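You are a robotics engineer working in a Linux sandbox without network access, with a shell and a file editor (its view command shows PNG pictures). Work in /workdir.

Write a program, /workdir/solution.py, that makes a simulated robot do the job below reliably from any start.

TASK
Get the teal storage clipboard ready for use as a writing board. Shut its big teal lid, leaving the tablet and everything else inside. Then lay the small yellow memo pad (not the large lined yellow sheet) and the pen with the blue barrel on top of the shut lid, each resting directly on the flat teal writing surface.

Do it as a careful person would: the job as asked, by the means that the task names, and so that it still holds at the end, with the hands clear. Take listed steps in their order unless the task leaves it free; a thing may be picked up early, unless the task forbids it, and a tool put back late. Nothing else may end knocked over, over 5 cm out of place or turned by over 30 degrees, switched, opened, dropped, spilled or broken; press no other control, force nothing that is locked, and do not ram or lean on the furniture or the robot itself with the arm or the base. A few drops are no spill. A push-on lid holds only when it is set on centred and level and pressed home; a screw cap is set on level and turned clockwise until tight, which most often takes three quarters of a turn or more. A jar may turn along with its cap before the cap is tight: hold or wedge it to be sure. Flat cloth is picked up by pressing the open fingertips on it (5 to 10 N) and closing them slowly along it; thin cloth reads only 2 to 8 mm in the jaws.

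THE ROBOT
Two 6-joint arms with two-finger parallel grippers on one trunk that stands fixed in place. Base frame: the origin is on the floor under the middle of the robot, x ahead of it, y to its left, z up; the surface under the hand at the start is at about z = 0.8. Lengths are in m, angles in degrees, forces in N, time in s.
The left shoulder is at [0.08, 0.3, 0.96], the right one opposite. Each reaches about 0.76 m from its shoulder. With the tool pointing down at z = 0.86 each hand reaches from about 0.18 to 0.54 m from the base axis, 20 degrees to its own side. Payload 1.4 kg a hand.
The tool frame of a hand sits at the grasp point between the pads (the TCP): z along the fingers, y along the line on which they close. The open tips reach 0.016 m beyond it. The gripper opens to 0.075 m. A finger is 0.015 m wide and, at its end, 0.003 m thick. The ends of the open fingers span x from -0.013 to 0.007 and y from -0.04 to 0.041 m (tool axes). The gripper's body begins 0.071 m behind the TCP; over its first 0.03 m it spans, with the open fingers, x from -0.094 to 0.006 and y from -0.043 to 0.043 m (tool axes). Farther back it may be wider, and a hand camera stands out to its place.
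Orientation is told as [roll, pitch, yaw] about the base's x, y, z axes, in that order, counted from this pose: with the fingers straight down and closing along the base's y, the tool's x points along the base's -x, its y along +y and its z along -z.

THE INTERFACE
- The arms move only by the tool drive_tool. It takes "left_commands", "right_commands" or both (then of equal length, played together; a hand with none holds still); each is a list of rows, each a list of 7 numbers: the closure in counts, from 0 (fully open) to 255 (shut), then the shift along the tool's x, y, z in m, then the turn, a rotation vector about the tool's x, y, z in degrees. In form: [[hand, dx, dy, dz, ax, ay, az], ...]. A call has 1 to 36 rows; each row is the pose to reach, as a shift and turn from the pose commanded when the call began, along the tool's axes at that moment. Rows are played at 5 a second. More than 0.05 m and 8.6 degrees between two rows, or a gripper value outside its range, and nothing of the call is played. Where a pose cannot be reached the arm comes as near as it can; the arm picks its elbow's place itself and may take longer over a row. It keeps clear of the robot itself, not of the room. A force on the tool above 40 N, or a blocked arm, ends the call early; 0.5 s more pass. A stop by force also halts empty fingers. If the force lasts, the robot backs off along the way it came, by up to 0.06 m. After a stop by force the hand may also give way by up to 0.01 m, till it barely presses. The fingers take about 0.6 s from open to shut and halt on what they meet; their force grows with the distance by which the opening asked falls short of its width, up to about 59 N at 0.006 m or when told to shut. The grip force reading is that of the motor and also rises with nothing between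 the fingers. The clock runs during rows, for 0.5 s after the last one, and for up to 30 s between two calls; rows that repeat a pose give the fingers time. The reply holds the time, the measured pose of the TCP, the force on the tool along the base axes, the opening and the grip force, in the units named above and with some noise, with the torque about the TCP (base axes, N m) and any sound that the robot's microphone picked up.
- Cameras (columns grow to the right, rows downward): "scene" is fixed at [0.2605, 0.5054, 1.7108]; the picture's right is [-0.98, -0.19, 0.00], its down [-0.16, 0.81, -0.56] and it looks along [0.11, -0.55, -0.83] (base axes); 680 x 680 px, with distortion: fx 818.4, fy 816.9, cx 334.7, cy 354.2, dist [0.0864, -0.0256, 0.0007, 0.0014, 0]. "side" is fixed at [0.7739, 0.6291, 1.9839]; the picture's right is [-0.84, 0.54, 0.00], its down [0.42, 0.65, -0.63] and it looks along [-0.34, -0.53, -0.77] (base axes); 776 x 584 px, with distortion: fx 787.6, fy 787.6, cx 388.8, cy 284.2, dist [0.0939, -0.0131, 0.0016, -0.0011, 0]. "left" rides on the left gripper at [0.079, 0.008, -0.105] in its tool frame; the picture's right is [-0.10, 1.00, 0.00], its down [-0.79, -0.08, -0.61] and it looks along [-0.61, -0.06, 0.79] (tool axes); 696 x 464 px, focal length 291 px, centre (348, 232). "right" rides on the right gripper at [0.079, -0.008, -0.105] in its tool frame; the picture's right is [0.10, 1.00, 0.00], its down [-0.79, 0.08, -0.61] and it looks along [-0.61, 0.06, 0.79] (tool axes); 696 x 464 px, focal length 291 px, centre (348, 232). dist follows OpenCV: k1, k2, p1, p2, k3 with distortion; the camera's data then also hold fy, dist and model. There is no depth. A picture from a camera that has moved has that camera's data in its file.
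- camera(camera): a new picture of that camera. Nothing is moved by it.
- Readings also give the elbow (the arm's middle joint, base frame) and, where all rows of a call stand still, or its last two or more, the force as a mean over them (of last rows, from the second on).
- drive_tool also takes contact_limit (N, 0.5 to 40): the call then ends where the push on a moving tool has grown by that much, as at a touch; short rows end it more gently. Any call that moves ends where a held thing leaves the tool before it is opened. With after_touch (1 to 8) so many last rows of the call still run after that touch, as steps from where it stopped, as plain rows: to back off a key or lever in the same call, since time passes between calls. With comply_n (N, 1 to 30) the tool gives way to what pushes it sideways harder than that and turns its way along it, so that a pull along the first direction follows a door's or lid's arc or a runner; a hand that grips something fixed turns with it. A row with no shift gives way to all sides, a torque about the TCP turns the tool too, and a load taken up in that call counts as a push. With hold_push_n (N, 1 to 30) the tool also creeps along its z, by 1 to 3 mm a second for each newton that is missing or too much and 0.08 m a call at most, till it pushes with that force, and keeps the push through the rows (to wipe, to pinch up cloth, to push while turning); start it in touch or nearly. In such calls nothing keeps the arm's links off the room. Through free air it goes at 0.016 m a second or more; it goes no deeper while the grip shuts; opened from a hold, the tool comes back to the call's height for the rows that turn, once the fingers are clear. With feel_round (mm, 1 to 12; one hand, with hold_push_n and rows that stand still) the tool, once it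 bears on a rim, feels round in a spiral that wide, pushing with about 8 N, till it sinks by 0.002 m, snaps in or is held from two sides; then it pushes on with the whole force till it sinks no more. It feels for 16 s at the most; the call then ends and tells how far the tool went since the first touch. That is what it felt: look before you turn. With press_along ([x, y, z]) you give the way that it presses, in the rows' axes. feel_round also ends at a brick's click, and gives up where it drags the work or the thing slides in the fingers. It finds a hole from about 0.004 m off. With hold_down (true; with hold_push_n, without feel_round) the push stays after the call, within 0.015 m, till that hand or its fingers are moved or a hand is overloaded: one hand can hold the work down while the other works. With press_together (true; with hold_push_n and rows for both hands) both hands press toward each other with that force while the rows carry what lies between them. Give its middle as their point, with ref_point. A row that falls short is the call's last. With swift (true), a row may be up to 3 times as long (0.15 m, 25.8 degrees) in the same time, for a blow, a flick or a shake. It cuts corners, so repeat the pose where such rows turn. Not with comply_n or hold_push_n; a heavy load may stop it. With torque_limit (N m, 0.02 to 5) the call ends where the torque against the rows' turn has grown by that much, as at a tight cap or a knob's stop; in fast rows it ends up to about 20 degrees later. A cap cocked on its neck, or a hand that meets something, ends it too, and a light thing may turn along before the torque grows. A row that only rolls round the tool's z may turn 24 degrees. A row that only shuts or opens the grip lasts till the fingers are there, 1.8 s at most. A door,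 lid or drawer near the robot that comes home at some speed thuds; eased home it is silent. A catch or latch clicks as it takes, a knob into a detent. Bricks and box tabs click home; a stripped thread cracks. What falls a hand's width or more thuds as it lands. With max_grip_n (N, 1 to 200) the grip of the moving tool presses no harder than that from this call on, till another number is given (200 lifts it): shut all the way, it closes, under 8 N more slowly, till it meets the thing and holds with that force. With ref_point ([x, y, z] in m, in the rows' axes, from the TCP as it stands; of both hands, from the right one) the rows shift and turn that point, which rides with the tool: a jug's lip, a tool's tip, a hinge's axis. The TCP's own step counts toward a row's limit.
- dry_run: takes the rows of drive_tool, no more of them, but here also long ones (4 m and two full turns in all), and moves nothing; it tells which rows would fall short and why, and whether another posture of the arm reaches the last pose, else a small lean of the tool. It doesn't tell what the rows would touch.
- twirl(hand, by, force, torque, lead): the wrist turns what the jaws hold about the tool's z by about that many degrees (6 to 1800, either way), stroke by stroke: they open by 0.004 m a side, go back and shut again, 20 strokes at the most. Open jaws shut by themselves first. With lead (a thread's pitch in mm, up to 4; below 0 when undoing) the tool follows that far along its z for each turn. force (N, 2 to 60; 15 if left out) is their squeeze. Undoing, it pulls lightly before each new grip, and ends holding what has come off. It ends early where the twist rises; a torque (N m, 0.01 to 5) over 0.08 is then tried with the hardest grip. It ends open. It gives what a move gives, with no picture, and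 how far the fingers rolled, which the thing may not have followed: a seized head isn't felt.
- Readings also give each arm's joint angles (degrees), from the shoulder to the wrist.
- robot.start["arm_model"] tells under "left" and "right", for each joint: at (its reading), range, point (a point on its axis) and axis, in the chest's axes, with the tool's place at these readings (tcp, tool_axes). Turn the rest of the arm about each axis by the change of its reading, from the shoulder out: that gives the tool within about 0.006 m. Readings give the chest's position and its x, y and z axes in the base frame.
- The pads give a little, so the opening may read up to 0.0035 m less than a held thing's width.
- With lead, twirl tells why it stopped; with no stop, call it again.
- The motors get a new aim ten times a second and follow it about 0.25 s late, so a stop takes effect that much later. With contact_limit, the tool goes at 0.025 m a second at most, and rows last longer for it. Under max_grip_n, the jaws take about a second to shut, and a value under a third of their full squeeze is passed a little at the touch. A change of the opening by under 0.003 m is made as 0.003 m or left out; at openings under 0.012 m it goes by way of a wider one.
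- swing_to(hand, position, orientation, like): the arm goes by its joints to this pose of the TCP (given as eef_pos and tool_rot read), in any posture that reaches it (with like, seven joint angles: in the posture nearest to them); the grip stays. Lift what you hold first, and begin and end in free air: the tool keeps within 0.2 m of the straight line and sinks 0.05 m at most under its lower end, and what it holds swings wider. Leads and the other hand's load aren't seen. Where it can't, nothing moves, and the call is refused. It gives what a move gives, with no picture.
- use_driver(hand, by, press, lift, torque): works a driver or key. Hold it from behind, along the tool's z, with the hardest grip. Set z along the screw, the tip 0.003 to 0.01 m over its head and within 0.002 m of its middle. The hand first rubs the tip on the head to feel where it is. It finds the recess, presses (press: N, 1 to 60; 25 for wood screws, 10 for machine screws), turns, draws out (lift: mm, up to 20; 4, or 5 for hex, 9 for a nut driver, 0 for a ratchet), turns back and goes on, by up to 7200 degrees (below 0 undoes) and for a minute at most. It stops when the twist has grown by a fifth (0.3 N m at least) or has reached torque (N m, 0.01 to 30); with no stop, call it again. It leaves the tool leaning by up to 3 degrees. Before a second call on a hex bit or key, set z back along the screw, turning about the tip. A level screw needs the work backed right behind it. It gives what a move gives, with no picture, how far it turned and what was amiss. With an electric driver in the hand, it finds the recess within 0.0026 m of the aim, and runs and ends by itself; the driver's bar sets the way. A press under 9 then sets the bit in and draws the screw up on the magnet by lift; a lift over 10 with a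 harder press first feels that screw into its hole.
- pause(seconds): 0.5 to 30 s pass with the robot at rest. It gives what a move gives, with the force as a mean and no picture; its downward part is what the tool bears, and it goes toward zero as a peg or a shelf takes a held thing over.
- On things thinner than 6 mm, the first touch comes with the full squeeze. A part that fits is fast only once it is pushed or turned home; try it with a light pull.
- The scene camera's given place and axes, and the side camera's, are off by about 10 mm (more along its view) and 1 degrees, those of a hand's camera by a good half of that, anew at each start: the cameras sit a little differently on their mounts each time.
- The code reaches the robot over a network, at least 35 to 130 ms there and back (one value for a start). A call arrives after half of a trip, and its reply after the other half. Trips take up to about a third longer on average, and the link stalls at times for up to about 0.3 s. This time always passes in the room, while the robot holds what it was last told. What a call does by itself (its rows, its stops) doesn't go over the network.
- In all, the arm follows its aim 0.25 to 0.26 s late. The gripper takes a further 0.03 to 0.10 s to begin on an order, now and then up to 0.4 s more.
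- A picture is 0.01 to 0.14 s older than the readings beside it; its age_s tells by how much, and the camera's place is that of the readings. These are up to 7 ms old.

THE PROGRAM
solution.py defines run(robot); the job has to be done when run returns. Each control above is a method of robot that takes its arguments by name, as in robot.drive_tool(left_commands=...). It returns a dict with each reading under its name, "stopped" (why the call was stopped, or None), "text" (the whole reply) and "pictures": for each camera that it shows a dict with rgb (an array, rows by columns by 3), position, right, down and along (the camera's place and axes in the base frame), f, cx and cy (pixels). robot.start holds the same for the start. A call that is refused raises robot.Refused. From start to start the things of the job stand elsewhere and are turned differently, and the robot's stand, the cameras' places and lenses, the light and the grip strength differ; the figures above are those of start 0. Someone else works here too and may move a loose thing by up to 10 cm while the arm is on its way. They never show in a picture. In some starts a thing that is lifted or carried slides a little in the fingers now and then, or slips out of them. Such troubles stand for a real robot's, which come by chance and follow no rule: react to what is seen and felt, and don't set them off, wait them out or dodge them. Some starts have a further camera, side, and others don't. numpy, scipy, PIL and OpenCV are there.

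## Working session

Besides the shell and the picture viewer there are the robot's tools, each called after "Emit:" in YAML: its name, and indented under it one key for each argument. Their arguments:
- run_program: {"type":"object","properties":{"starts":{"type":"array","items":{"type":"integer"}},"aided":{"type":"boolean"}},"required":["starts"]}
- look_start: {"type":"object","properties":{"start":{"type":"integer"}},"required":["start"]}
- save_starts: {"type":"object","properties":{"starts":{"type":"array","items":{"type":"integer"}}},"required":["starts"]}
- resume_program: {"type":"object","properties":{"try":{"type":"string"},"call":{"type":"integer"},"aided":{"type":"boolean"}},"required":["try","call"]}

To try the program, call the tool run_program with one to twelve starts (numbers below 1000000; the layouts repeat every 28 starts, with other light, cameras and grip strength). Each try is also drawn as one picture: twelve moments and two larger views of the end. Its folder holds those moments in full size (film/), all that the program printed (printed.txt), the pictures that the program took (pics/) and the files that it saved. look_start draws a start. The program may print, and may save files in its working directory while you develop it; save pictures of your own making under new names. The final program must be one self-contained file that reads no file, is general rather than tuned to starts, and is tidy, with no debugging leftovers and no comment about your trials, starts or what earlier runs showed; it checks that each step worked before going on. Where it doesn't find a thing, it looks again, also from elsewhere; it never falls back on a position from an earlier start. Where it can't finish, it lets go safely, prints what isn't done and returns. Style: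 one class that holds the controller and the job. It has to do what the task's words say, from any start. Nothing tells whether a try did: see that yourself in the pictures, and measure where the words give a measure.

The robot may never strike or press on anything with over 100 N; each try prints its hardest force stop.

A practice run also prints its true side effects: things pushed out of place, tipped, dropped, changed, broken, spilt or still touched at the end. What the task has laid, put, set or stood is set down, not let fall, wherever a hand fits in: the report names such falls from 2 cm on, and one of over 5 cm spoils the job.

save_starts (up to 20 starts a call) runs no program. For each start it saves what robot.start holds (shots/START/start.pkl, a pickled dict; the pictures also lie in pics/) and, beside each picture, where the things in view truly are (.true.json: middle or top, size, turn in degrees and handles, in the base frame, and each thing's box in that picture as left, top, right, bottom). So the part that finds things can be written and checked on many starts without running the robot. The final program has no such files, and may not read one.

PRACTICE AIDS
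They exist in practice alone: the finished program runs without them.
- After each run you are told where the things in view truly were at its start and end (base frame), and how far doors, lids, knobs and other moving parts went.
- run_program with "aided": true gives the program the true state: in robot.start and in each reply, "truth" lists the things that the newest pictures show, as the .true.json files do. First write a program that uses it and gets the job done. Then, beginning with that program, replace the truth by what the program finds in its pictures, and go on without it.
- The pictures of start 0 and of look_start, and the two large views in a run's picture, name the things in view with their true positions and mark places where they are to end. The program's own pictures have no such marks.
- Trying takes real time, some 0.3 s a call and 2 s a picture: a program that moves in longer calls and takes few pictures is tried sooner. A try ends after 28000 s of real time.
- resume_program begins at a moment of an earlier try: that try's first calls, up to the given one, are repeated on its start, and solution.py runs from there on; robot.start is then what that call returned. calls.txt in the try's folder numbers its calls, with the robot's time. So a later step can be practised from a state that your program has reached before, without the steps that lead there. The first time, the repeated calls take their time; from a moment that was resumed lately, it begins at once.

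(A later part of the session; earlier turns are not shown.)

```bash
cd /workdir && wc dev/core.py && sed -n 1,520p dev/core.py
```

```text
  893  5076 44391 dev/core.py
"""Shut the teal storage clipboard, then lay the memo pad and the blue pen on its lid.

The right hand does the work. One Kalman filter holds the errors of its joints and of its
camera's mount together with the places of the things. Every picture from that camera refines
the filter by matching the things' silhouettes to the edges of colour masks.

Lengths are in metres and angles in degrees. Poses are 4x4 matrices, single or stacked.
"""
import itertools

import cv2
import numpy as np
from numpy.linalg import inv, norm
from scipy.spatial.transform import Rotation


def pose(x=0, y=0, z=0, roll=0, pitch=0, yaw=0):
    values = np.stack(np.broadcast_arrays(x, y, z, roll, pitch, yaw), -1).astype(float)
    flat = values.reshape(-1, 6)
    frames = np.tile(np.eye(4), (len(flat), 1, 1))
    frames[:, :3, :3] = Rotation.from_euler("xyz", flat[:, 3:], degrees=True).as_matrix()
    frames[:, :3, 3] = flat[:, :3]
    return frames.reshape(values.shape[:-1] + (4, 4))


def apply(frame, points):
    return points @ np.swapaxes(frame[..., :3, :3], -1, -2) + frame[..., None, :3, 3]


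def raised(frame, height):
    return pose(z=height) @ frame


def turn_of(frame):
    """The rotation vector of a pose."""
    turns = Rotation.from_matrix(frame[..., :3, :3].reshape(-1, 3, 3))
    return turns.as_rotvec(degrees=True).reshape(frame.shape[:-2] + (3,))


def line(start, end):
    """Poses along the straight way from start (left out) to end."""
    change = inv(start) @ end
    shift, turn = change[:3, 3], turn_of(change)
    count = int(max(norm(shift) / 0.015, norm(turn) / 8)) + 1
    shares = np.arange(1, count + 1)[:, None] / count
    steps = pose(*(shares * shift).T)
    steps[:, :3, :3] = Rotation.from_rotvec(shares * turn, degrees=True).as_matrix()
    return start @ steps


def grid(*axes):
    return np.array(list(itertools.product(*axes)), float)


def slab(low, high, radius=1e-6, count=13):
    """Points round the lower and upper rim of a box with rounded corners."""
    low, high = np.array(low), np.array(high)
    shares = grid(*[np.linspace(0, 1, count)] * 2)
    rim = low[:2] + shares[(shares % 1 == 0).any(1)] * (high - low)[:2]
    core = np.clip(rim, low[:2] + radius, high[:2] - radius)
    rim = core + radius * (rim - core) / norm(rim - core, axis=1, keepdims=True)
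    return np.array([(x, y, z) for z in (low[2], high[2]) for x, y in rim])


def box_distance(points, solid):
    """Signed distance of points from the bounding box of a solid."""
    beyond = np.maximum(solid.min(0) - points, points - solid.max(0))
    return norm(np.maximum(beyond, 0), axis=-1) + np.minimum(beyond.max(-1), 0)


def sample(mask, pixels):
    """A mask's values at a table of pixels; NaN where it is hidden or ends."""
    pixels = np.clip(pixels, -9, 9999).astype(np.float32)
    return cv2.remap(mask, pixels, None, cv2.INTER_LINEAR, borderValue=np.nan)


def edge_offsets(mask, pixels, normals, reach=60):
    """How far along each outward normal the nearest edge of the mask lies; NaN for none."""
    steps = np.arange(-reach, reach + 1)
    values = sample(mask, pixels[:, None] + steps[:, None] * normals[:, None]) - 0.5
    inner, outer = values[:, :-1], values[:, 1:]
    leaves = (inner >= 0) & (outer < 0)
    offsets = np.where(leaves, steps[:-1] + inner / np.where(leaves, inner - outer, 1), np.nan)
    nearest = np.argmin(np.where(leaves, abs(offsets), np.inf), axis=1)
    return offsets[np.arange(len(offsets)), nearest]


DESK = 0.8
DOWN = np.diag([-1.0, 1.0, -1.0, 1.0])

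# The hand, in the tool frame. A shut finger's sections are: z, back x, front x, inner y, outer y.
FINGER = np.array([(0.0158, -0.0007, 0.0042, 0, 0.0018),
                   (0.013, -0.0067, 0.0086, 0, 0.0018),
                   (-0.0127, -0.0312, 0.008, 0.0013, 0.0065),
                   (-0.045, -0.0516, 0.0081, 0.0017, 0.0202),
                   (-0.065, -0.063, 0.012, 0.002, 0.022)])
TIP = FINGER[0, 0]
PALM = slab((-0.11, -0.062, -0.2), (0.012, 0.062, -0.06), count=5)
CAMERA_CASE = slab((0.06, -0.03, -0.135), (0.11, 0.015, -0.09), count=2)
FULL_GAP = 0.075

# The clipboard: x along the hinge toward the clip, y toward the hinge, origin under its middle.
# The lid, its latch and its clip are given from the hinge.
BOARD_HEIGHT = 0.028
HINGE = pose(0, 0.1235, 0.017)
TRAY = slab((-0.1815, -0.118, 0.002), (0.1815, 0.1215, 0.019), 0.022, 19)
FLAP_ZONE = slab((-0.19, -0.13, 0), (-0.131, 0.13, BOARD_HEIGHT))
LID = slab((-0.13, -0.244, 0), (0.1815, -0.003, 0.011), 0.012, 19)
KNUCKLES = slab((-0.125, -0.008, -0.005), (0.16, 0.005, 0.005))
LATCH = slab((-0.025, -0.252, -0.017), (0.029, -0.244, 0.011), count=2)
CLIP = slab((0.128, -0.186, 0), (0.1815, -0.061, 0.03), count=2)
WRITING_AREA = np.array([(-0.128, -0.115), (0.15, 0.115)])

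# The loose things: x along their length, origin in their middle.
ITEMS = {"pad": slab((-0.048, -0.028, -0.0045), (0.048, 0.028, 0.0045), count=9),
         "pen": slab((-0.073, -0.0055, -0.005), (0.07, 0.0055, 0.005))}
PAD_FACES = [grid((-0.048, 0.048), (-0.028, 0.028), [0.0045]),
             grid((-0.048, 0.048), [0.028], (-0.0045, 0.0045)),
             grid([-0.048], (-0.028, 0.028), (-0.0045, 0.0045)),
             grid([0.048], (-0.028, 0.028), (-0.0045, 0.0045))]
BARREL = slab((-0.005, -0.005, -0.061), (0.005, 0.005, 0.02), 0.005, 4)[:, ::-1]
PEN_CLIP = grid((-0.058, -0.019), (0, 0.008), (-0.002, 0.002))
PEN_GRIP = grid(np.linspace(0.036, 0.054, 7), [0], [0.003])

# Colours as lowest and highest (hue, saturation, value).
COLOURS = {"board": ((160, 0.36, 0), (205, 1, 9)), "pad": ((34, 0.25, 0), (95, 1, 9)),
           "pen": ((214, 0.26, 0), (275, 1, 9)), "fingers": ((0, 0, 0), (360, 0.24, 0.6))}
# How far a true silhouette may lie from that of its model.
SHAPE_ERROR = {"board": 0.002, "pad": 0.0004, "pen": 0.0015, "fingers": 0.0003}

# The filter's state. A thing's slot holds its pose; the board's ends with the lid's angle.
JOINTS, PLAY, SHIFT, MOUNT = slice(0, 6), slice(6, 12), slice(12, 15), slice(15, 21)
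SLOTS = {"pad": slice(21, 27), "pen": slice(27, 33), "board": slice(33, 40)}
LID_ANGLE, STATE_SIZE = 39, 40
PLAY_SPREAD = (0.2, 0.1, 0.1, 0.15, 0.15, 0.15)
FLAT_SPREAD = (0.03, 0.03, 0.0007, 0.3, 0.3, 20)
LEANING_SPREAD = (0.03, 0.03, 0.006, 15, 12, 20)

# Working heights, the length of a row's step, and forces in N.
HOVER, NEAR, CARRY_ROOM = 0.06, 0.03, 0.015
BRISK, CAREFUL, SLOW = 0.03, 0.012, 0.005
GRIP_FORCE, LATCH_FORCE = 18, 32
OPENINGS = {"pad": (FULL_GAP, 0.066), "pen": (0.034, 0.02)}


class ClipboardJob:
    """The controller of the right arm, its picture of the desk, and the job."""

    def __init__(self, robot):
        self.robot = robot
        self.reading = robot.start
        self.read_arm_model()
        self.aim = self.joints()
        self.gap = FULL_GAP
        self.clicked = False
        self.known = set()

        picture = robot.start["pictures"]["right"]
        self.lens = picture
        self.mount = inv(self.chain(self.aim)[-1]) @ self.given_camera(picture)
        height, width, _ = picture["rgb"].shape
        grey = picture["rgb"][-height // 10:, 2 * width // 5:3 * width // 5].mean((0, 1)) + 1
        self.white_balance = grey.mean() / grey

        self.state, self.cov = np.zeros(STATE_SIZE), np.eye(STATE_SIZE)
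        self.assume(JOINTS, 0, (0.6, 0.6, 2, 4, 2, 4))
        self.assume(PLAY, 0, PLAY_SPREAD)
        self.assume(SHIFT, 0, (0.002, 0.002, 0.003))
        self.assume(MOUNT, 0, (0.006, 0.006, 0.006, 0.4, 0.4, 0.4))

    # Kinematics

    def read_arm_model(self):
        model = self.reading["arm_model"]["right"]
        chest = np.array(self.reading["chest position"])
        self.driven = norm(model["axis"], axis=1) > 0.5
        self.home, self.limits, self.axes, self.pivots = (
            np.array(model[key])[self.driven] for key in ("at", "range", "axis", "point"))
        self.axes /= norm(self.axes, axis=1, keepdims=True)
        self.pivots += chest
        self.twists = np.zeros((6, 4, 4))
        self.twists[:, :3, :3] = np.cross(np.eye(3), self.axes[:, None])
        self.twists[:, :3, 3] = np.cross(self.pivots, self.axes)
        self.home_tool = pose(*(chest + model["tcp"]))
        self.home_tool[:3, :3] = Rotation.from_matrix(model["tool_axes"]).as_matrix().T

    def chain(self, joints):
        """How each link is moved from the home posture; last comes the tool's pose."""
        links = [np.eye(4)]
        for twist, angle in zip(self.twists, np.moveaxis(np.radians(joints - self.home), -1, 0)):
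            angle = angle[..., None, None]
            screw = np.eye(4) + np.sin(angle) * twist + (1 - np.cos(angle)) * (twist @ twist)
            links.append(links[-1] @ screw)
        return links[1:] + [links[-1] @ self.home_tool]

    def joints(self):
        return np.array(self.reading["right_joint angles"])[self.driven]

    def footing(self, state):
        """The shift of the whole arm; the readings are nearly true in the home posture."""
        stray = self.chain(self.home + state[..., JOINTS])[-1] - self.home_tool
        return pose(*(state[..., SHIFT] - stray[..., :3, 3]).T)

    def tool(self, joints=None, state=None):
        """The tool's true pose at the given joint readings, else at the present ones."""
        joints = self.joints() if joints is None else joints
        state = self.state if state is None else state
        return self.footing(state) @ self.chain(joints + state[..., JOINTS] + state[..., PLAY])[-1]

    def solve(self, goals):
        """Joint readings for stacked true poses, and their least room to a limit (-1: no way)."""
        goals = inv(self.footing(self.state)) @ goals
        low, high = (self.limits + np.outer((0, 0, 12, 0, 0, 0), (1, 0))).T
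        joints = np.tile(self.home, (len(goals), 1))
        for _ in range(25):
            *links, tool = self.chain(joints + self.state[JOINTS])
            error = np.c_[(goals - tool)[:, :3, 3], 0.2 * np.radians(turn_of(goals @ inv(tool)))]
            slopes = []
            for link, axis, pivot in zip(links, self.axes, self.pivots):
                axis, lever = link[:, :3, :3] @ axis, tool[:, :3, 3] - apply(link, pivot[None])[:, 0]
                slopes.append(np.c_[np.cross(axis, lever), 0.2 * axis])
            slopes = np.stack(slopes, 1)
            damped = slopes @ np.swapaxes(slopes, 1, 2) + 1e-4 * np.eye(6)
            change = np.degrees(np.linalg.solve(damped, slopes @ error[..., None])[..., 0])
            change /= np.maximum(1, abs(change).max(1, keepdims=True) / 20)
            joints = np.clip(joints + change, low, high)
        room = np.minimum(joints - low, high - joints).min(1)
        return joints, np.where(norm(error, axis=1) < 5e-4, room, -1)

    def strain(self, *goal_sets):
        """A cost for nearing the joints' limits in any of the sets; infinite if out of reach."""
        room = self.solve(np.concatenate(goal_sets))[1].reshape(len(goal_sets), -1).min(0)
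        return np.where(room > 2.5, np.maximum(0, 15 - room) / 10, np.inf)

    # Moving

    def note(self, reply):
        self.reading = reply
        self.clicked |= "click" in reply["text"]

    def play(self, postures, step=CAREFUL, rest=1, **options):
        """Drive through the postures with the jaws at self.gap. False if the call ended early."""
        knots = np.vstack([self.aim, postures])
        way = np.vstack([np.linspace(a, b, 40) for a, b in zip(knots, knots[1:])])
        frames = self.chain(way)[-1]
        steps = inv(frames[:-1]) @ frames[1:]
        effort = np.maximum(norm(steps[:, :3, 3], axis=1) / step, norm(turn_of(steps), axis=1) / 7)
        effort = np.r_[0, np.cumsum(effort + 1e-9)]
        marks = np.linspace(0, effort[-1], int(effort[-1]) + 2)[1:]
        marks = np.r_[marks, [effort[-1]] * rest]
        way = np.column_stack([np.interp(marks, effort, angles) for angles in way.T])
        closure = round(255 * (1 - self.gap / FULL_GAP))
        for stretch in np.array_split(way, (len(way) + 35) // 36):
            changes = inv(self.chain(self.aim)[-1]) @ self.chain(stretch)[-1]
            rows = [[closure, *row] for row in np.c_[changes[:, :3, 3], turn_of(changes)].tolist()]
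            self.note(self.robot.drive_tool(right_commands=rows, **options))
            self.aim = stretch[-1]
            if self.reading["stopped"] or "short by" in self.reading["text"]:
                self.stay()
                return False
        return True

    def stay(self):
        """After an early end the commanded pose is unknown: make it the present one."""
        self.aim, here = self.joints(), self.reading
        try:
            self.note(self.robot.swing_to(hand="right", position=here["right_eef_pos"],
                                          orientation=here["right_tool_rot"],
                                          like=here["right_joint angles"]))
        except self.robot.Refused:
            pass

    def lag(self):
        """How far friction and weight keep the joints from their aim."""
        return self.aim - self.joints()

    def glide(self, *goals, step=CAREFUL, lag=0):
        """Move the tool along straight lines, as far as the arm can follow them."""
        way = np.vstack([line(a, b) for a, b in zip((self.tool(), *goals), goals)])
        postures, room = self.solve(way)
        count = np.argmax(np.r_[room, -1] < 0)
        postures = np.clip(postures[:count] + lag, *self.limits.T)
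        return count > 0 and self.play(postures, step) and count == len(way)

    def set_jaws(self, gap):
        self.gap = gap
        self.play([self.aim], rest=2, max_grip_n=GRIP_FORCE)

    def way_is_free(self, posture):
        """Whether a turn of the joints keeps the hand off things, or no nearer than at its ends."""
        frames = self.tool(np.linspace(self.joints(), posture, 25))
        points = apply(frames, self.hand_points(FULL_GAP))
        room = np.minimum(self.clearance(points), points[..., 2].min(-1) - DESK - 0.01)
        return room.min() > min(room[0], room[-1], 0.035) - 0.005

    def travel(self, goal):
        """Go to a pose in free air by the joints; if that way is blocked, over a high posture."""
        posture = self.solve(goal[None])[0][0]
        if self.way_is_free(posture):
            return self.play([posture], BRISK)
        high = self.solve(raised(self.home_tool, [0.1]))[0][0]
        return self.play([high, posture], BRISK)

    def lower(self, goal):
        """Sink toward a pose till the hand bears lightly on something. Gives its height over it."""
        self.glide(raised(goal, 0.012), step=SLOW, lag=self.lag())
        lag = self.lag()
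        self.glide(raised(goal, -0.001), step=SLOW, lag=lag)
        for depth in (0.005, 0.009, 0.013, 0.017):
            before = self.tool()[2, 3]
            sunk = self.play(self.solve(raised(goal, [-depth]))[0] + lag, SLOW)
            if not sunk or before - self.tool()[2, 3] < 0.0015:
                break
        height = self.tool()[2, 3] - goal[2, 3]
        self.play(self.solve(raised(goal, [height - 0.002]))[0] + lag, SLOW)
        return height

    def rise(self, height=HOVER):
        return self.glide(raised(self.tool(), height))

    # The picture of the desk

    def belief(self, slot, values, spread):
        """A copy of the filter in which one slot starts afresh."""
        state, cov = self.state.copy(), self.cov.copy()
        state[slot] = values
        cov[slot, :] = cov[:, slot] = 0
        cov[slot, slot] = np.diag(np.square(spread))
        return state, cov

    def assume(self, slot, values, spread):
        self.state, self.cov = self.belief(slot, values, spread)

    def frame(self, name, state=None):
        state = self.state if state is None else state
        if name == "lid":
            return self.frame("board", state) @ HINGE @ pose(roll=-state[..., LID_ANGLE])
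        return pose(*state[..., SLOTS[name]].T[:6])

    @staticmethod
    def finger_parts(gap):
        rings = [grid((back, front), (gap / 2 + inner, gap / 2 + outer), [z])
                 for z, back, front, inner, outer in FINGER]
        return [np.vstack(pair) * (1, side, 1) for pair in zip(rings, rings[1:])
                for side in (-1, 1)]

    def hand_points(self, gap):
        fingers = [np.linspace(part[:4], part[4:], 5).reshape(-1, 3)
                   for part in self.finger_parts(gap)]
        return np.vstack(fingers + [PALM, (PALM + PALM[::-1] * (0, 0, 1)) / (1, 1, 2), CAMERA_CASE])

    def clearance(self, points, names=("board", "clip", "pad", "pen")):
        """The least distance of each cloud of points from those of the things that are known."""
        lid = self.frame("lid")
        solids = {name: [(self.frame(name), solid)] for name, solid in ITEMS.items()
                  if name in self.known}
        if "board" in self.known:
            solids.update(board=[(self.frame("board"), TRAY), (lid, LID), (lid, LATCH)],
                          clip=[(lid, CLIP)])
        least = np.ones(points.shape[:-2])
        for frame, solid in itertools.chain(*(solids.get(name, []) for name in names)):
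            least = np.minimum(least, box_distance(apply(inv(frame), points), solid).min(-1))
        return least

    def writing_room(self, points):
        """How far each cloud of points lies inside the writing surface."""
        local = apply(inv(self.frame("board")), points)
        return -box_distance(local[..., :2], WRITING_AREA).max(-1)

    # Seeing

    @staticmethod
    def given_camera(picture):
        frame = pose(*picture["position"])
        frame[:3, :3] = np.column_stack([picture[key] for key in ("right", "down", "along")])
        return frame

    def camera(self, state):
        return self.tool(state=state) @ self.mount @ pose(*state[..., MOUNT].T)

    def project(self, points):
        """Pixels of points that are given in the hand camera's frame."""
        centre = np.array([self.lens["cx"], self.lens["cy"]]) - 0.5
        return centre + self.lens["f"] * points[..., :2] / np.maximum(points[..., 2:], 1e-3)

    def parts(self, name, state):
        """The convex parts of a thing that have its colour, each with its frame in the camera."""
        view = inv(self.camera(state))
        if name == "board":
            lid = view @ self.frame("lid", state)
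            return [(view @ self.frame(name, state), TRAY), (lid, LID), (lid, KNUCKLES)]
        if name == "fingers":
            frame = self.tool(state=state)
            solids = self.finger_parts(self.reading["right_finger_gap"])
        else:
            frame = self.frame(name, state)
            solids = PAD_FACES if name == "pad" else [BARREL, PEN_CLIP]
        return [(view @ frame, solid) for solid in solids]

    def hull(self, frame, solid):
        """The points of a convex solid that make its silhouette, in order, and their pixels."""
        solid = solid[apply(frame, solid)[:, 2] > 0.01]
        pixels = self.project(apply(frame, solid))
        if len(solid) < 3:
            return solid[:0], pixels[:0]
        order = cv2.convexHull(pixels.astype(np.float32), returnPoints=False)[:, 0]
        return solid[order], pixels[order]

    def cover(self, parts, border):
        """The pixels on these parts or within a border of them."""
        canvas = np.zeros(self.lens["rgb"].shape[:2], np.uint8)
        for frame, solid in parts:
            pixels = np.round(self.hull(frame, solid)[1]).astype(np.int32)
            if len(pixels):
                cv2.fillConvexPoly(canvas, pixels, 1)
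        return cv2.dilate(canvas, np.ones((2 * border + 1,) * 2, np.uint8)) > 0

    def hidden(self, name, state):
        """The pixels that tell nothing about a thing."""
        view = inv(self.camera(state))
        parts = [(view @ self.tool(state=state), PALM)]
        if name != "fingers":
            parts += self.parts("fingers", state)
        if name == "board":
            parts.append((view @ self.frame(name, state), FLAP_ZONE))
        return self.cover(parts, 4 if "fingers" in self.known else 20)

    def outline(self, name, states):
        """Points round the silhouette in the first state: pixels per state, normals, depths."""
        spacing = {"board": 0.01, "pad": 0.003}.get(name, 0.002)
        pieces, polygons = [], []
        for frames, solid in self.parts(name, states):
            corners, pixels = self.hull(frames[0], solid)
            if len(corners) < 3:
                continue
            normals = (np.roll(pixels, -1, 0) - pixels)[:, ::-1] * (1, -1)
            normals /= norm(normals, axis=1, keepdims=True)
            sides = np.roll(corners, -1, 0) - corners
            lengths = np.r_[0, np.cumsum(norm(sides, axis=1))]
            marks = np.arange(spacing / 2, lengths[-1], spacing)
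            share, side = np.modf(np.interp(marks, lengths, np.arange(len(lengths))))
            side = side.astype(int) % len(sides)
            points = apply(frames, corners[side] + share[:, None] * sides[side])
            pieces.append((points, normals[side]))
            polygons.append((normals, (normals * pixels).sum(1)))
        if not pieces:
            return np.zeros((len(states), 0, 2)), np.zeros((0, 2)), np.zeros(0)
        points, normals = (np.concatenate(column, -2) for column in zip(*pieces))
        pixels = self.project(points)
        beside = pixels[0] + 0.3 * normals
        free = np.all([(beside @ out.T > limit).any(1) for out, limit in polygons], 0)
        return pixels[:, free], normals[free], points[0, free, 2]

    @staticmethod
    def colour_mask(rgb, name):
        smooth = cv2.GaussianBlur((rgb / 255).astype(np.float32), (0, 0), 0.8)
        mask = cv2.inRange(cv2.cvtColor(smooth + 0.08, cv2.COLOR_RGB2HSV), *COLOURS[name])
        size = 7 if name == "pen" else 3
        mask = cv2.morphologyEx(mask, cv2.MORPH_CLOSE, np.ones((size, size), np.uint8))
        return cv2.medianBlur(mask, 3).astype(np.float32) / 255

    @staticmethod
    def blobs(name, mask, picture, camera, level):
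        """(x, y, yaw) on a level plane of the likeliest patches of a mask."""
        length, width = {"board": (0.4, 0.3), "pad": (0.1, 0.06), "pen": (0.085, 0.012)}[name]
        contours, _ = cv2.findContours((mask > 0.5).astype(np.uint8), cv2.RETR_EXTERNAL,
                                       cv2.CHAIN_APPROX_NONE)
        found = []
        for contour in contours:
            slopes = (contour[:, 0] + 0.5 - (picture["cx"], picture["cy"])) / picture["f"]
            rays = np.c_[slopes, np.ones(len(slopes))] @ camera[:3, :3].T
            rays = rays[rays[:, 2] < -0.3]
            if len(rays) < 30:
                continue
            points = camera[:2, 3] + rays[:, :2] * (level - camera[2, 3]) / rays[:, 2:]
            middle, sides, yaw = cv2.minAreaRect(points.astype(np.float32))
            misfit = (abs(max(sides) - length) + abs(min(sides) - width)) / length
            if misfit < 0.8 or (name == "board" and max(sides) > 0.1):
                found.append((misfit, (*middle, yaw + 90 * (sides[1] > sides[0]))))
        return [place for _, place in sorted(found)[:3]]

    def fit(self, name, colour, prior, cov):
        """Update a belief so that the silhouette meets the mask's edges.

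        Gives the new belief, the share of the outline in view and how well that share is met.
        """
        information, state, step = inv(cov), prior, 1e-5
        nudges = np.vstack([np.zeros(STATE_SIZE), step * np.eye(STATE_SIZE)])
        for slack in (16, 12, 8, 5, 3, 2, 1, 1, 1):
            pixels, normals, depths = self.outline(name, state + nudges)
            if len(depths) < 10:
                return (prior, cov), 0, 0
            mask = np.where(self.hidden(name, state), np.float32("nan"), colour)
            in_view = np.isfinite(sample(mask, pixels[:1])[0])
            if in_view.sum() < 10:
                return (prior, cov), 0, 0
            tolerance = slack * np.hypot(0.8, SHAPE_ERROR[name] * self.lens["f"] / depths)
            misses = edge_offsets(mask, pixels[0], normals) / tolerance
            used = in_view & np.isfinite(misses)
            misses = misses[used]
            slopes = (((pixels[1:] - pixels[0]) * normals).sum(-1) / tolerance / step)[:, used]
            # Neighbouring points err alike, so a whole outline counts as twenty measurements.
            weighted = slopes * (20 / len(depths) / (1 + (misses / 2) ** 2) ** 2)
            total = information + weighted @ slopes.T
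            state = state + np.linalg.solve(total, weighted @ misses + information @ (prior - state))
        surprise = (state - prior) @ information @ (state - prior)
        match = np.sum(1 / (1 + (misses / 2.5) ** 4)) / in_view.sum() - surprise / 200
        return (state, inv(total)), in_view.mean(), match

    def item_guesses(self, name, masks):
        """Beliefs in which a patch of the mask is the thing: on desk or lid, or across the edge."""
        camera, solid = self.camera(self.state), ITEMS[name]
        hidden = self.hidden(name, self.state)
        mask, dark = (np.where(hidden, np.float32("nan"), masks[key]) for key in (name, "fingers"))
        for rest in (0, BOARD_HEIGHT, 0.6 * BOARD_HEIGHT):
            z = DESK + rest + solid[:, 2].max()
            for x, y, yaw in self.blobs(name, mask, self.lens, camera, z):
                yaws = [yaw, yaw + 180]
                frames = pose(x, y, z, yaw=yaws)
                if name == "pen":
```

```bash
cd /workdir && sed -n 520,900p dev/core.py
```

```text
                if name == "pen":
                    frames = frames @ pose(-BARREL[:, 0].mean())
                    grips = sample(dark, self.project(apply(inv(camera) @ frames, PEN_GRIP)))
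                    side = np.argmax(np.nan_to_num(grips, nan=0.3).mean(1))
                    frames, yaws = [frames[side]], [yaws[side]]
                for frame, turn in zip(frames, yaws):
                    over = self.share_over_board(apply(frame, solid))
                    flat = rest in (0, BOARD_HEIGHT)
                    if {0: over < 0.1, BOARD_HEIGHT: over > 0.35}.get(rest, 0 < over < 0.6):
                        spread = FLAT_SPREAD if flat else LEANING_SPREAD
                        yield self.belief(SLOTS[name], (*frame[:3, 3], 0, 0, turn), spread)

    def share_over_board(self, points):
        if "board" not in self.known:
            return 0
        local = apply(inv(self.frame("board")), points)
        return np.mean(box_distance(local[:, :2], TRAY[:, :2]) < -0.003)

    def board_guesses(self, masks):
        """Beliefs for the poses of a coarse grid that cover most teal and least of other colours."""
        camera, around = self.camera(self.state), np.arange(-0.24, 0.241, 0.03)
        blobs = self.blobs("board", masks["board"], self.lens, camera, DESK + 0.1)
        if not blobs:
            return []
        x, y, _ = blobs[0]
        guesses = grid(x + around, y + around, [DESK], [0], [0], range(-180, 180, 15), [95])
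        if "board" in self.known:
            # Shut, it looks alike from both ends, so only turns near the last one are tried.
            x, y, *_, yaw, _ = self.state[SLOTS["board"]]
            yaws = yaw + np.arange(-30, 31, 15)
            guesses = np.vstack([guesses, grid(x + around, y + around, [DESK], [0], [0], yaws, [0])])
        gain = (2 * masks["board"] - 1 + masks["fingers"])[::8, ::8]
        face = grid((-0.14, 0.18), (-0.245, 0), [0])[[0, 1, 3, 2]]
        hinges = inv(camera) @ pose(*guesses.T[:6]) @ HINGE
        frames = np.stack([hinges, hinges @ pose(roll=-guesses[:, 6])], 1)
        scores = []
        for faces in np.round(self.project(apply(frames, face)) / 8).astype(np.int32):
            canvas = np.zeros(gain.shape, np.uint8)
            for corners in faces:
                cv2.fillConvexPoly(canvas, np.clip(corners, -500, 500), 1)
            scores.append(gain[canvas > 0].sum())
        return [self.belief(SLOTS["board"], guess, FLAT_SPREAD + (10,))
                for guess in guesses[np.argsort(scores)[-4:]]]

    def twins(self, name):
        """The present belief, and the one in which a nearly symmetric thing lies the other way."""
        twin = self.state.copy()
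        if name == "pad":
            twin[SLOTS[name]] = twin[SLOTS[name]] * (1, 1, 1, -1, -1, 1) + (0, 0, 0, 0, 0, 180)
        elif name == "pen":
            twin[SLOTS[name]] += (0, 0, 0, 180, 0, 0)
        else:
            return [(self.state, self.cov)]
        return [(self.state, self.cov), (twin, self.cov)]

    def adopt(self, name, fits, least_share):
        """Keep the best of the fits, if one is good."""
        good = [fit for fit in fits if fit[1] > least_share and fit[2] > 0.7]
        if good:
            self.state, self.cov = max(good, key=lambda fit: fit[2])[0]
            self.known.add(name)
        return bool(good)

    def locate(self, name, masks):
        """Follow a known thing in a picture, else search the picture for it. True if seen."""
        mask = masks[name]
        if name in self.known or name == "fingers":
            fits = [self.fit(name, mask, *belief) for belief in self.twins(name)]
            if self.adopt(name, fits, 0.3):
                return True
            if name == "fingers" or (name == "board" and fits[0][1] < 0.3):
                return False
        guesses = self.board_guesses(masks) if name == "board" else self.item_guesses(name, masks)
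        return self.adopt(name, [self.fit(name, mask, *guess) for guess in guesses], 0.38 if name == "board" else 0.6)

    def study(self, picture):
        """Take in a picture of the hand camera. Gives the names of the things seen in it."""
        rgb = picture["rgb"] * self.white_balance
        masks = {name: self.colour_mask(rgb, name) for name in COLOURS}
        if "fingers" not in self.known:
            self.locate("fingers", masks)
        seen = {name for name in ("board", *ITEMS) if self.locate(name, masks)}
        self.assume(PLAY, 0, PLAY_SPREAD)
        return seen

    def look(self):
        return self.study(self.robot.camera(camera="right")["pictures"]["right"])

    def viewpoint(self, target, distances, used):
        """A pose from which the camera sees the target's points, away from the places used."""
        middle = target.mean(0)
        bearing = np.degrees(np.arctan2(*(middle - self.pivots[0])[1::-1]))
        lean, side, heading, aside, distance = grid(range(-15, 61, 15), range(-20, 41, 20),
                                             range(-100, 101, 25), (-0.3, 0, 0.3), distances).T
        frames = pose(*middle, side, -lean, bearing) @ pose(yaw=heading) @ DOWN
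        mount = inv(self.tool()) @ self.camera(self.state)
        sighted = apply(mount, distance[:, None] * (np.outer(aside, (1, 0, 0)) + (0, -0.35, 0.92)))
        frames = frames @ pose(*-sighted.T)

        cameras = frames @ mount
        clear = (~self.hidden("pad", self.state)).astype(np.float32)
        shown = np.nan_to_num(sample(clear, self.project(apply(inv(cameras), target)))).mean(1)
        points = apply(frames, self.hand_points(FULL_GAP))
        safe = (self.clearance(points) > 0.05) & (points[..., 2].min(1) > DESK + 0.09)
        safe &= box_distance(points, target).min(1) > 0.04
        safe &= points[..., 0].min(1) > self.pivots[0, 0] + 0.12
        swing = norm(self.solve(frames)[0] - (self.joints() + self.home) / 2, axis=1)
        steepness = (cameras[:, 2, 3] - middle[2]) / distance
        cost = self.strain(frames) + swing / 100 - 8 * shown - 4 * steepness
        cost[~safe] = np.inf
        for place in used:
            cost += 60 * np.maximum(0, 0.15 - norm(cameras[:, :3, 3] - place, axis=1))
        return frames[np.argmin(cost)] if np.isfinite(cost.min()) else None

    def places_to_search(self, name):
        """Where it was last, where the fixed cameras show its colour, then all over the desk."""
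        if name in self.known:
            yield from [None] * 2
        for camera in [key for key in ("scene", "side") if key in self.robot.start["pictures"]]:
            picture = self.robot.camera(camera=camera)["pictures"][camera]
            mask = self.colour_mask(picture["rgb"], name)
            level = DESK + (0.1 if name == "board" else 0.01)
            for x, y, _ in self.blobs(name, mask, picture, self.given_camera(picture), level)[:2]:
                yield x, y
        for bearing, distance in grid((0, 30, -20, 55), (0.45, 0.3, 0.6)):
            yield apply(pose(*self.pivots[0], yaw=bearing), np.array([(distance, 0, 0)]))[0, :2]

    def find(self, name, afresh=False):
        """Look from place to place till the thing is seen. Gives all that the last look showed."""
        used = [self.camera(self.state)[:3, 3]] if afresh else []
        self.gap = FULL_GAP
        for place in self.places_to_search(name):
            if place is None:
                camera = self.camera(self.state)
                target = np.vstack([apply(camera @ frame, solid)
                                    for frame, solid in self.parts(name, self.state)])
                target += 0.02 * np.sign(target - target.mean(0))
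            else:
                reach, height = (0.15, 0.2) if name == "board" else (0.07, 0.01)
                target = apply(pose(*place, DESK), slab((-reach, -reach, 0), (reach, reach, height)))
            goal = self.viewpoint(target, (0.38, 0.46, 0.54) if name == "board" else (0.24, 0.3), used)
            if goal is not None and self.travel(goal):
                used.append(self.camera(self.state)[:3, 3])
                seen = self.look()
                if name in seen:
                    return seen
        return set()

    # The lid

    def lid_way(self, along, slant, first_tilt):
        """Poses that put the open jaws round the lid's free edge, ease it down and draw out."""
        start = self.state[LID_ANGLE]
        angle = np.r_[start - 20, start, np.linspace(start, 14, 8), 12, 12]
        radius = np.r_[0.33, 0.31, np.linspace(0.213, 0.227, 8), 0.25, 0.29]
        tilt = np.interp(angle, (14, 91), (-22, first_tilt))
        return (self.frame("board") @ HINGE @ pose(roll=-angle) @ pose(along, -radius, roll=tilt + 90)
                @ pose(pitch=-slant) @ DOWN)

    def ease_lid_down(self):
        styles = grid((-0.085, -0.1, -0.06), range(5, 46, 10), (25, 35, 43, 50))
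        ways = np.stack([self.lid_way(*style) for style in styles], 1)
        cost = self.strain(*ways) + norm((styles - (-0.085, 25, 43)) / (0.1, 40, 40), axis=1)
        if not np.isfinite(cost.min()):
            raise RuntimeError("the lid is out of reach")
        style = styles[np.argmin(cost)]
        way = self.lid_way(*style)
        self.gap = FULL_GAP
        if not self.travel(way[0]):
            return
        self.look()
        way = self.lid_way(*style)
        if not self.glide(*way[1:]):
            self.glide(self.tool() @ pose(z=-0.07))
        self.rise()
        if "board" not in self.look():
            self.assume(slice(LID_ANGLE, None), 1, [3])

    def press_latch(self):
        """Press the lid's edge down at the latch with shut fingers till it clicks."""
        spot = apply(self.frame("board"), np.array([(0.002, -0.1, BOARD_HEIGHT)]))[0]
        goal = self.upright_pose([spot])
        self.gap = 0
        if goal is None or not self.travel(raised(goal, HOVER)):
            return
        self.glide(raised(goal, NEAR))
        idle = self.reading["right_ft_force"][2]
        for depth in np.arange(0, 0.09, 0.008):
            pressed = self.play(self.solve(raised(goal, [-depth]))[0], SLOW)
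            if self.clicked or not pressed or self.reading["right_ft_force"][2] - idle > LATCH_FORCE:
                break
        self.play(self.solve(raised(goal, [0, NEAR, HOVER]))[0])

    def upright_pose(self, spots):
        """The most upright pose with the fingertips on the first spot that also serves the others."""
        bearing = np.degrees(np.arctan2(*(spots[0] - self.pivots[0])[1::-1]))
        leans = np.arange(0, 46, 5)
        goals = [pose(*spot, 0, -leans, bearing) @ DOWN @ pose(z=-TIP) for spot in spots]
        cost = self.strain(*goals, *(raised(goal, HOVER) for goal in goals)) + leans / 20
        return goals[0][np.argmin(cost)] if np.isfinite(cost.min()) else None

    def shut_lid(self):
        for _ in range(3):
            if self.state[LID_ANGLE] > 8:
                self.ease_lid_down()
                if not self.find("board"):
                    raise RuntimeError("the clipboard was lost from sight")
            if self.state[LID_ANGLE] <= 8 and not self.clicked:
                self.press_latch()
        if self.state[LID_ANGLE] > 8:
            raise RuntimeError("the lid stays open")
        if self.clicked:
            self.assume(slice(LID_ANGLE, None), 0, [0.3])

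    # The pad and the pen

    def grasps(self, name):
        """(cost, tool pose, opening) of the grasps that the arm reaches, the best first."""
        frame = self.level_frame(name) if name == "pen" else self.frame(name)
        rolls = (0, -4, 4) if name == "pad" else (0, -6, 6, -12, 12, -18, 18, -24, 24)
        flip, lean, roll, along = grid((0, 180), range(-40, 41, 10), rolls, (0, -0.015, 0.015)).T
        holds = pose(along, roll=roll) @ pose(pitch=lean, yaw=flip) @ DOWN @ pose(z=-0.011)
        tips = apply(holds, self.hand_points(2 * ITEMS[name][:, 1].max()))[..., 2].min(1)
        goals = frame @ raised(holds, ITEMS[name][:, 2].min() - tips)
        ease = (self.strain(goals, raised(goals, HOVER)) + abs(lean) / 25 + abs(along) / 0.01
                + abs(roll) / max(rolls) * 3 + abs(self.solve(goals)[0][:, 5] - self.aim[5]) / 200)
        found = []
        for narrowed, gap in enumerate(OPENINGS[name]):
            points = apply(goals, self.hand_points(gap))
            room = self.clearance(points, {"clip", *ITEMS} - {name})
            if not self.lies_on_board(name):
                room = np.minimum(room, self.clearance(points, ["board"]))
            cost = ease + narrowed + np.maximum(0, 0.005 - room) / 0.002
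            usable = np.isfinite(cost) & (room > -0.001)
            usable &= apply(goals, CAMERA_CASE)[..., 2].min(1) > frame[2, 3] + 0.01
            found += [(cost[i], goals[i], gap) for i in np.flatnonzero(usable)]
        return sorted(found, key=lambda grasp: grasp[0])

    def level_frame(self, name):
        return pose(*self.state[SLOTS[name]] * (1, 1, 1, 0, 1, 1))

    def lies_on_board(self, name):
        return apply(self.frame(name), ITEMS[name])[:, 2].min() > DESK + BOARD_HEIGHT - 0.005

    def placement(self, name, grasp):
        """(cost, lifted tool pose, tool pose on the lid, the thing's pose there) for a grasp."""
        solid = ITEMS[name]
        others = {"clip", *ITEMS} - {name}
        x, y, _, _, _, yaw = self.state[SLOTS[name]]
        height = BOARD_HEIGHT + solid[:, 2].max()
        hold = inv(self.level_frame(name) if name == "pen" else self.frame(name)) @ grasp
        lifted = pose(x, y, DESK + height + CARRY_ROOM, yaw=yaw) @ hold

        along, across, turn = grid(np.arange(-0.09, 0.11, 0.02), np.arange(-0.08, 0.081, 0.02),
                                   range(-150, 151, 15)).T
        spots = self.frame("board") @ pose(along, across, height,
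                                           yaw=yaw + turn - self.state[SLOTS["board"]][5])
        load = np.vstack([apply(inv(hold), solid), self.hand_points(OPENINGS[name][0])])
        margin = self.writing_room(apply(spots, solid))
        room = self.clearance(apply(spots @ hold, load), others)
        # The pen may roll a little; the pad keeps to the end without the clip to leave it room.
        wish = {"pad": 0.022, "pen": 0.04}[name]
        cost = (np.maximum(0, wish - margin) / 0.006 + np.maximum(0, 0.025 - room) / 0.008
                + abs(across) / 0.2 + abs(turn) / 150)
        if name == "pad":
            cost += apply(inv(self.frame("board")) @ spots, solid)[..., 0].max(1) / 0.025 + 2
        order = [i for i in np.argsort(cost) if margin[i] > 0.008 and room[i] > 0.006]
        if not order:
            return None
        spots, goals = spots[order], spots[order] @ hold
        cost = cost[order] + self.strain(goals, raised(goals, HOVER))
        for i in np.argsort(cost)[:min(40, np.isfinite(cost).sum())]:
            way = line(lifted, raised(goals[i], CARRY_ROOM))
            room = self.clearance(apply(way, load), others)
            if room.min() > min(0.01, room[0] - 0.002) and self.solve(way)[1].min() > 2:
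                return cost[i], lifted, goals[i], spots[i]
        return None

    def plan(self, name):
        """The best grasp that also serves to lay the thing on the lid, as (pose, opening)."""
        best, least = None, np.inf
        for cost, grasp, gap in self.grasps(name)[:12]:
            if cost + 1 > least:
                break
            placement = self.placement(name, grasp)
            if placement and cost + placement[0] < least:
                best, least = (grasp, gap), cost + placement[0]
        return best

    def holds(self, name):
        return abs(self.reading["right_finger_gap"] - 2 * ITEMS[name][:, 1].max()) < 0.006

    def pick(self, name, grasp, gap):
        """Come down on the thing, checking on the way that it still lies there, and grip it."""
        self.gap = gap
        if not self.travel(raised(grasp, HOVER)):
            return False
        for height in (NEAR, None):
            before = self.state[SLOTS[name]].copy()
            if name not in self.look():
                return False
            x, y, z, _, _, yaw = self.state[SLOTS[name]] - before
            turn = (yaw + 90) % 180 - 90
            if norm((x, y, z)) > (0.015 if height else 0.005) or abs(turn) > 10:
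                return False
            grasp = pose(*before[:3] + (x, y, z), yaw=turn) @ pose(*-before[:3]) @ grasp
            if height:
                self.glide(raised(grasp, height))
        if self.lower(grasp) > 0.0075:
            return False
        self.set_jaws(0)
        if not self.holds(name):
            self.set_jaws(gap)
        return self.gap == 0

    def lay_down(self, name):
        """Carry the held thing low to a free place on the lid and set it down there."""
        placement = self.placement(name, self.tool())
        if placement:
            _, lifted, goal, spot = placement
            carried = (self.glide(lifted) and self.glide(lifted, lag=self.lag())
                       and self.holds(name) and self.glide(raised(goal, CARRY_ROOM)))
            place = self.tool() @ inv(goal) @ spot
            if carried and self.holds(name):
                self.lower(goal)
            yaw = np.degrees(np.arctan2(place[1, 0], place[0, 0]))
            over = self.share_over_board(apply(place, ITEMS[name])) > 0.5
            self.assume(SLOTS[name], (*place[:2, 3], spot[2, 3] - BOARD_HEIGHT * (not over), 0, 0, yaw),
                        FLAT_SPREAD)
        self.set_jaws(OPENINGS[name][0])

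    def is_laid(self, name):
        points = apply(self.frame(name), ITEMS[name])
        return (self.lies_on_board(name) and self.writing_room(points) > 0.002
                and self.clearance(points, {"clip", *ITEMS} - {name}) > 0.001)

    def lay_on_lid(self, name):
        """Bring a thing onto the writing surface. True once it is seen lying there."""
        for _ in range(8):
            if not self.find(name):
                return False
            if self.is_laid(name):
                return True
            plan = self.plan(name)
            if plan is None:
                return False
            if self.pick(name, *plan):
                self.lay_down(name)
            self.rise()
        return False

    # The job

    def move_left_hand_aside(self):
        rows = [[0, 0.01 * k, 0.025 * k, -0.012 * k, 0, 0, -4 * k] for k in range(1, 5)]
        self.note(self.robot.drive_tool(left_commands=rows))

    def run(self):
        done = dict.fromkeys(ITEMS, False)
        try:
            self.study(self.robot.start["pictures"]["right"])
            self.move_left_hand_aside()
            if not (self.find("board") and self.find("board", afresh=True)):
                raise RuntimeError("the clipboard was not found")
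            self.shut_lid()
            for name in ("pad", "pen", "pad"):
                done[name] = self.lay_on_lid(name)
        except (RuntimeError, self.robot.Refused) as trouble:
            print("Stopped:", trouble)
        print(done, self.clicked)


def run(robot):
    ClipboardJob(robot).run()
```

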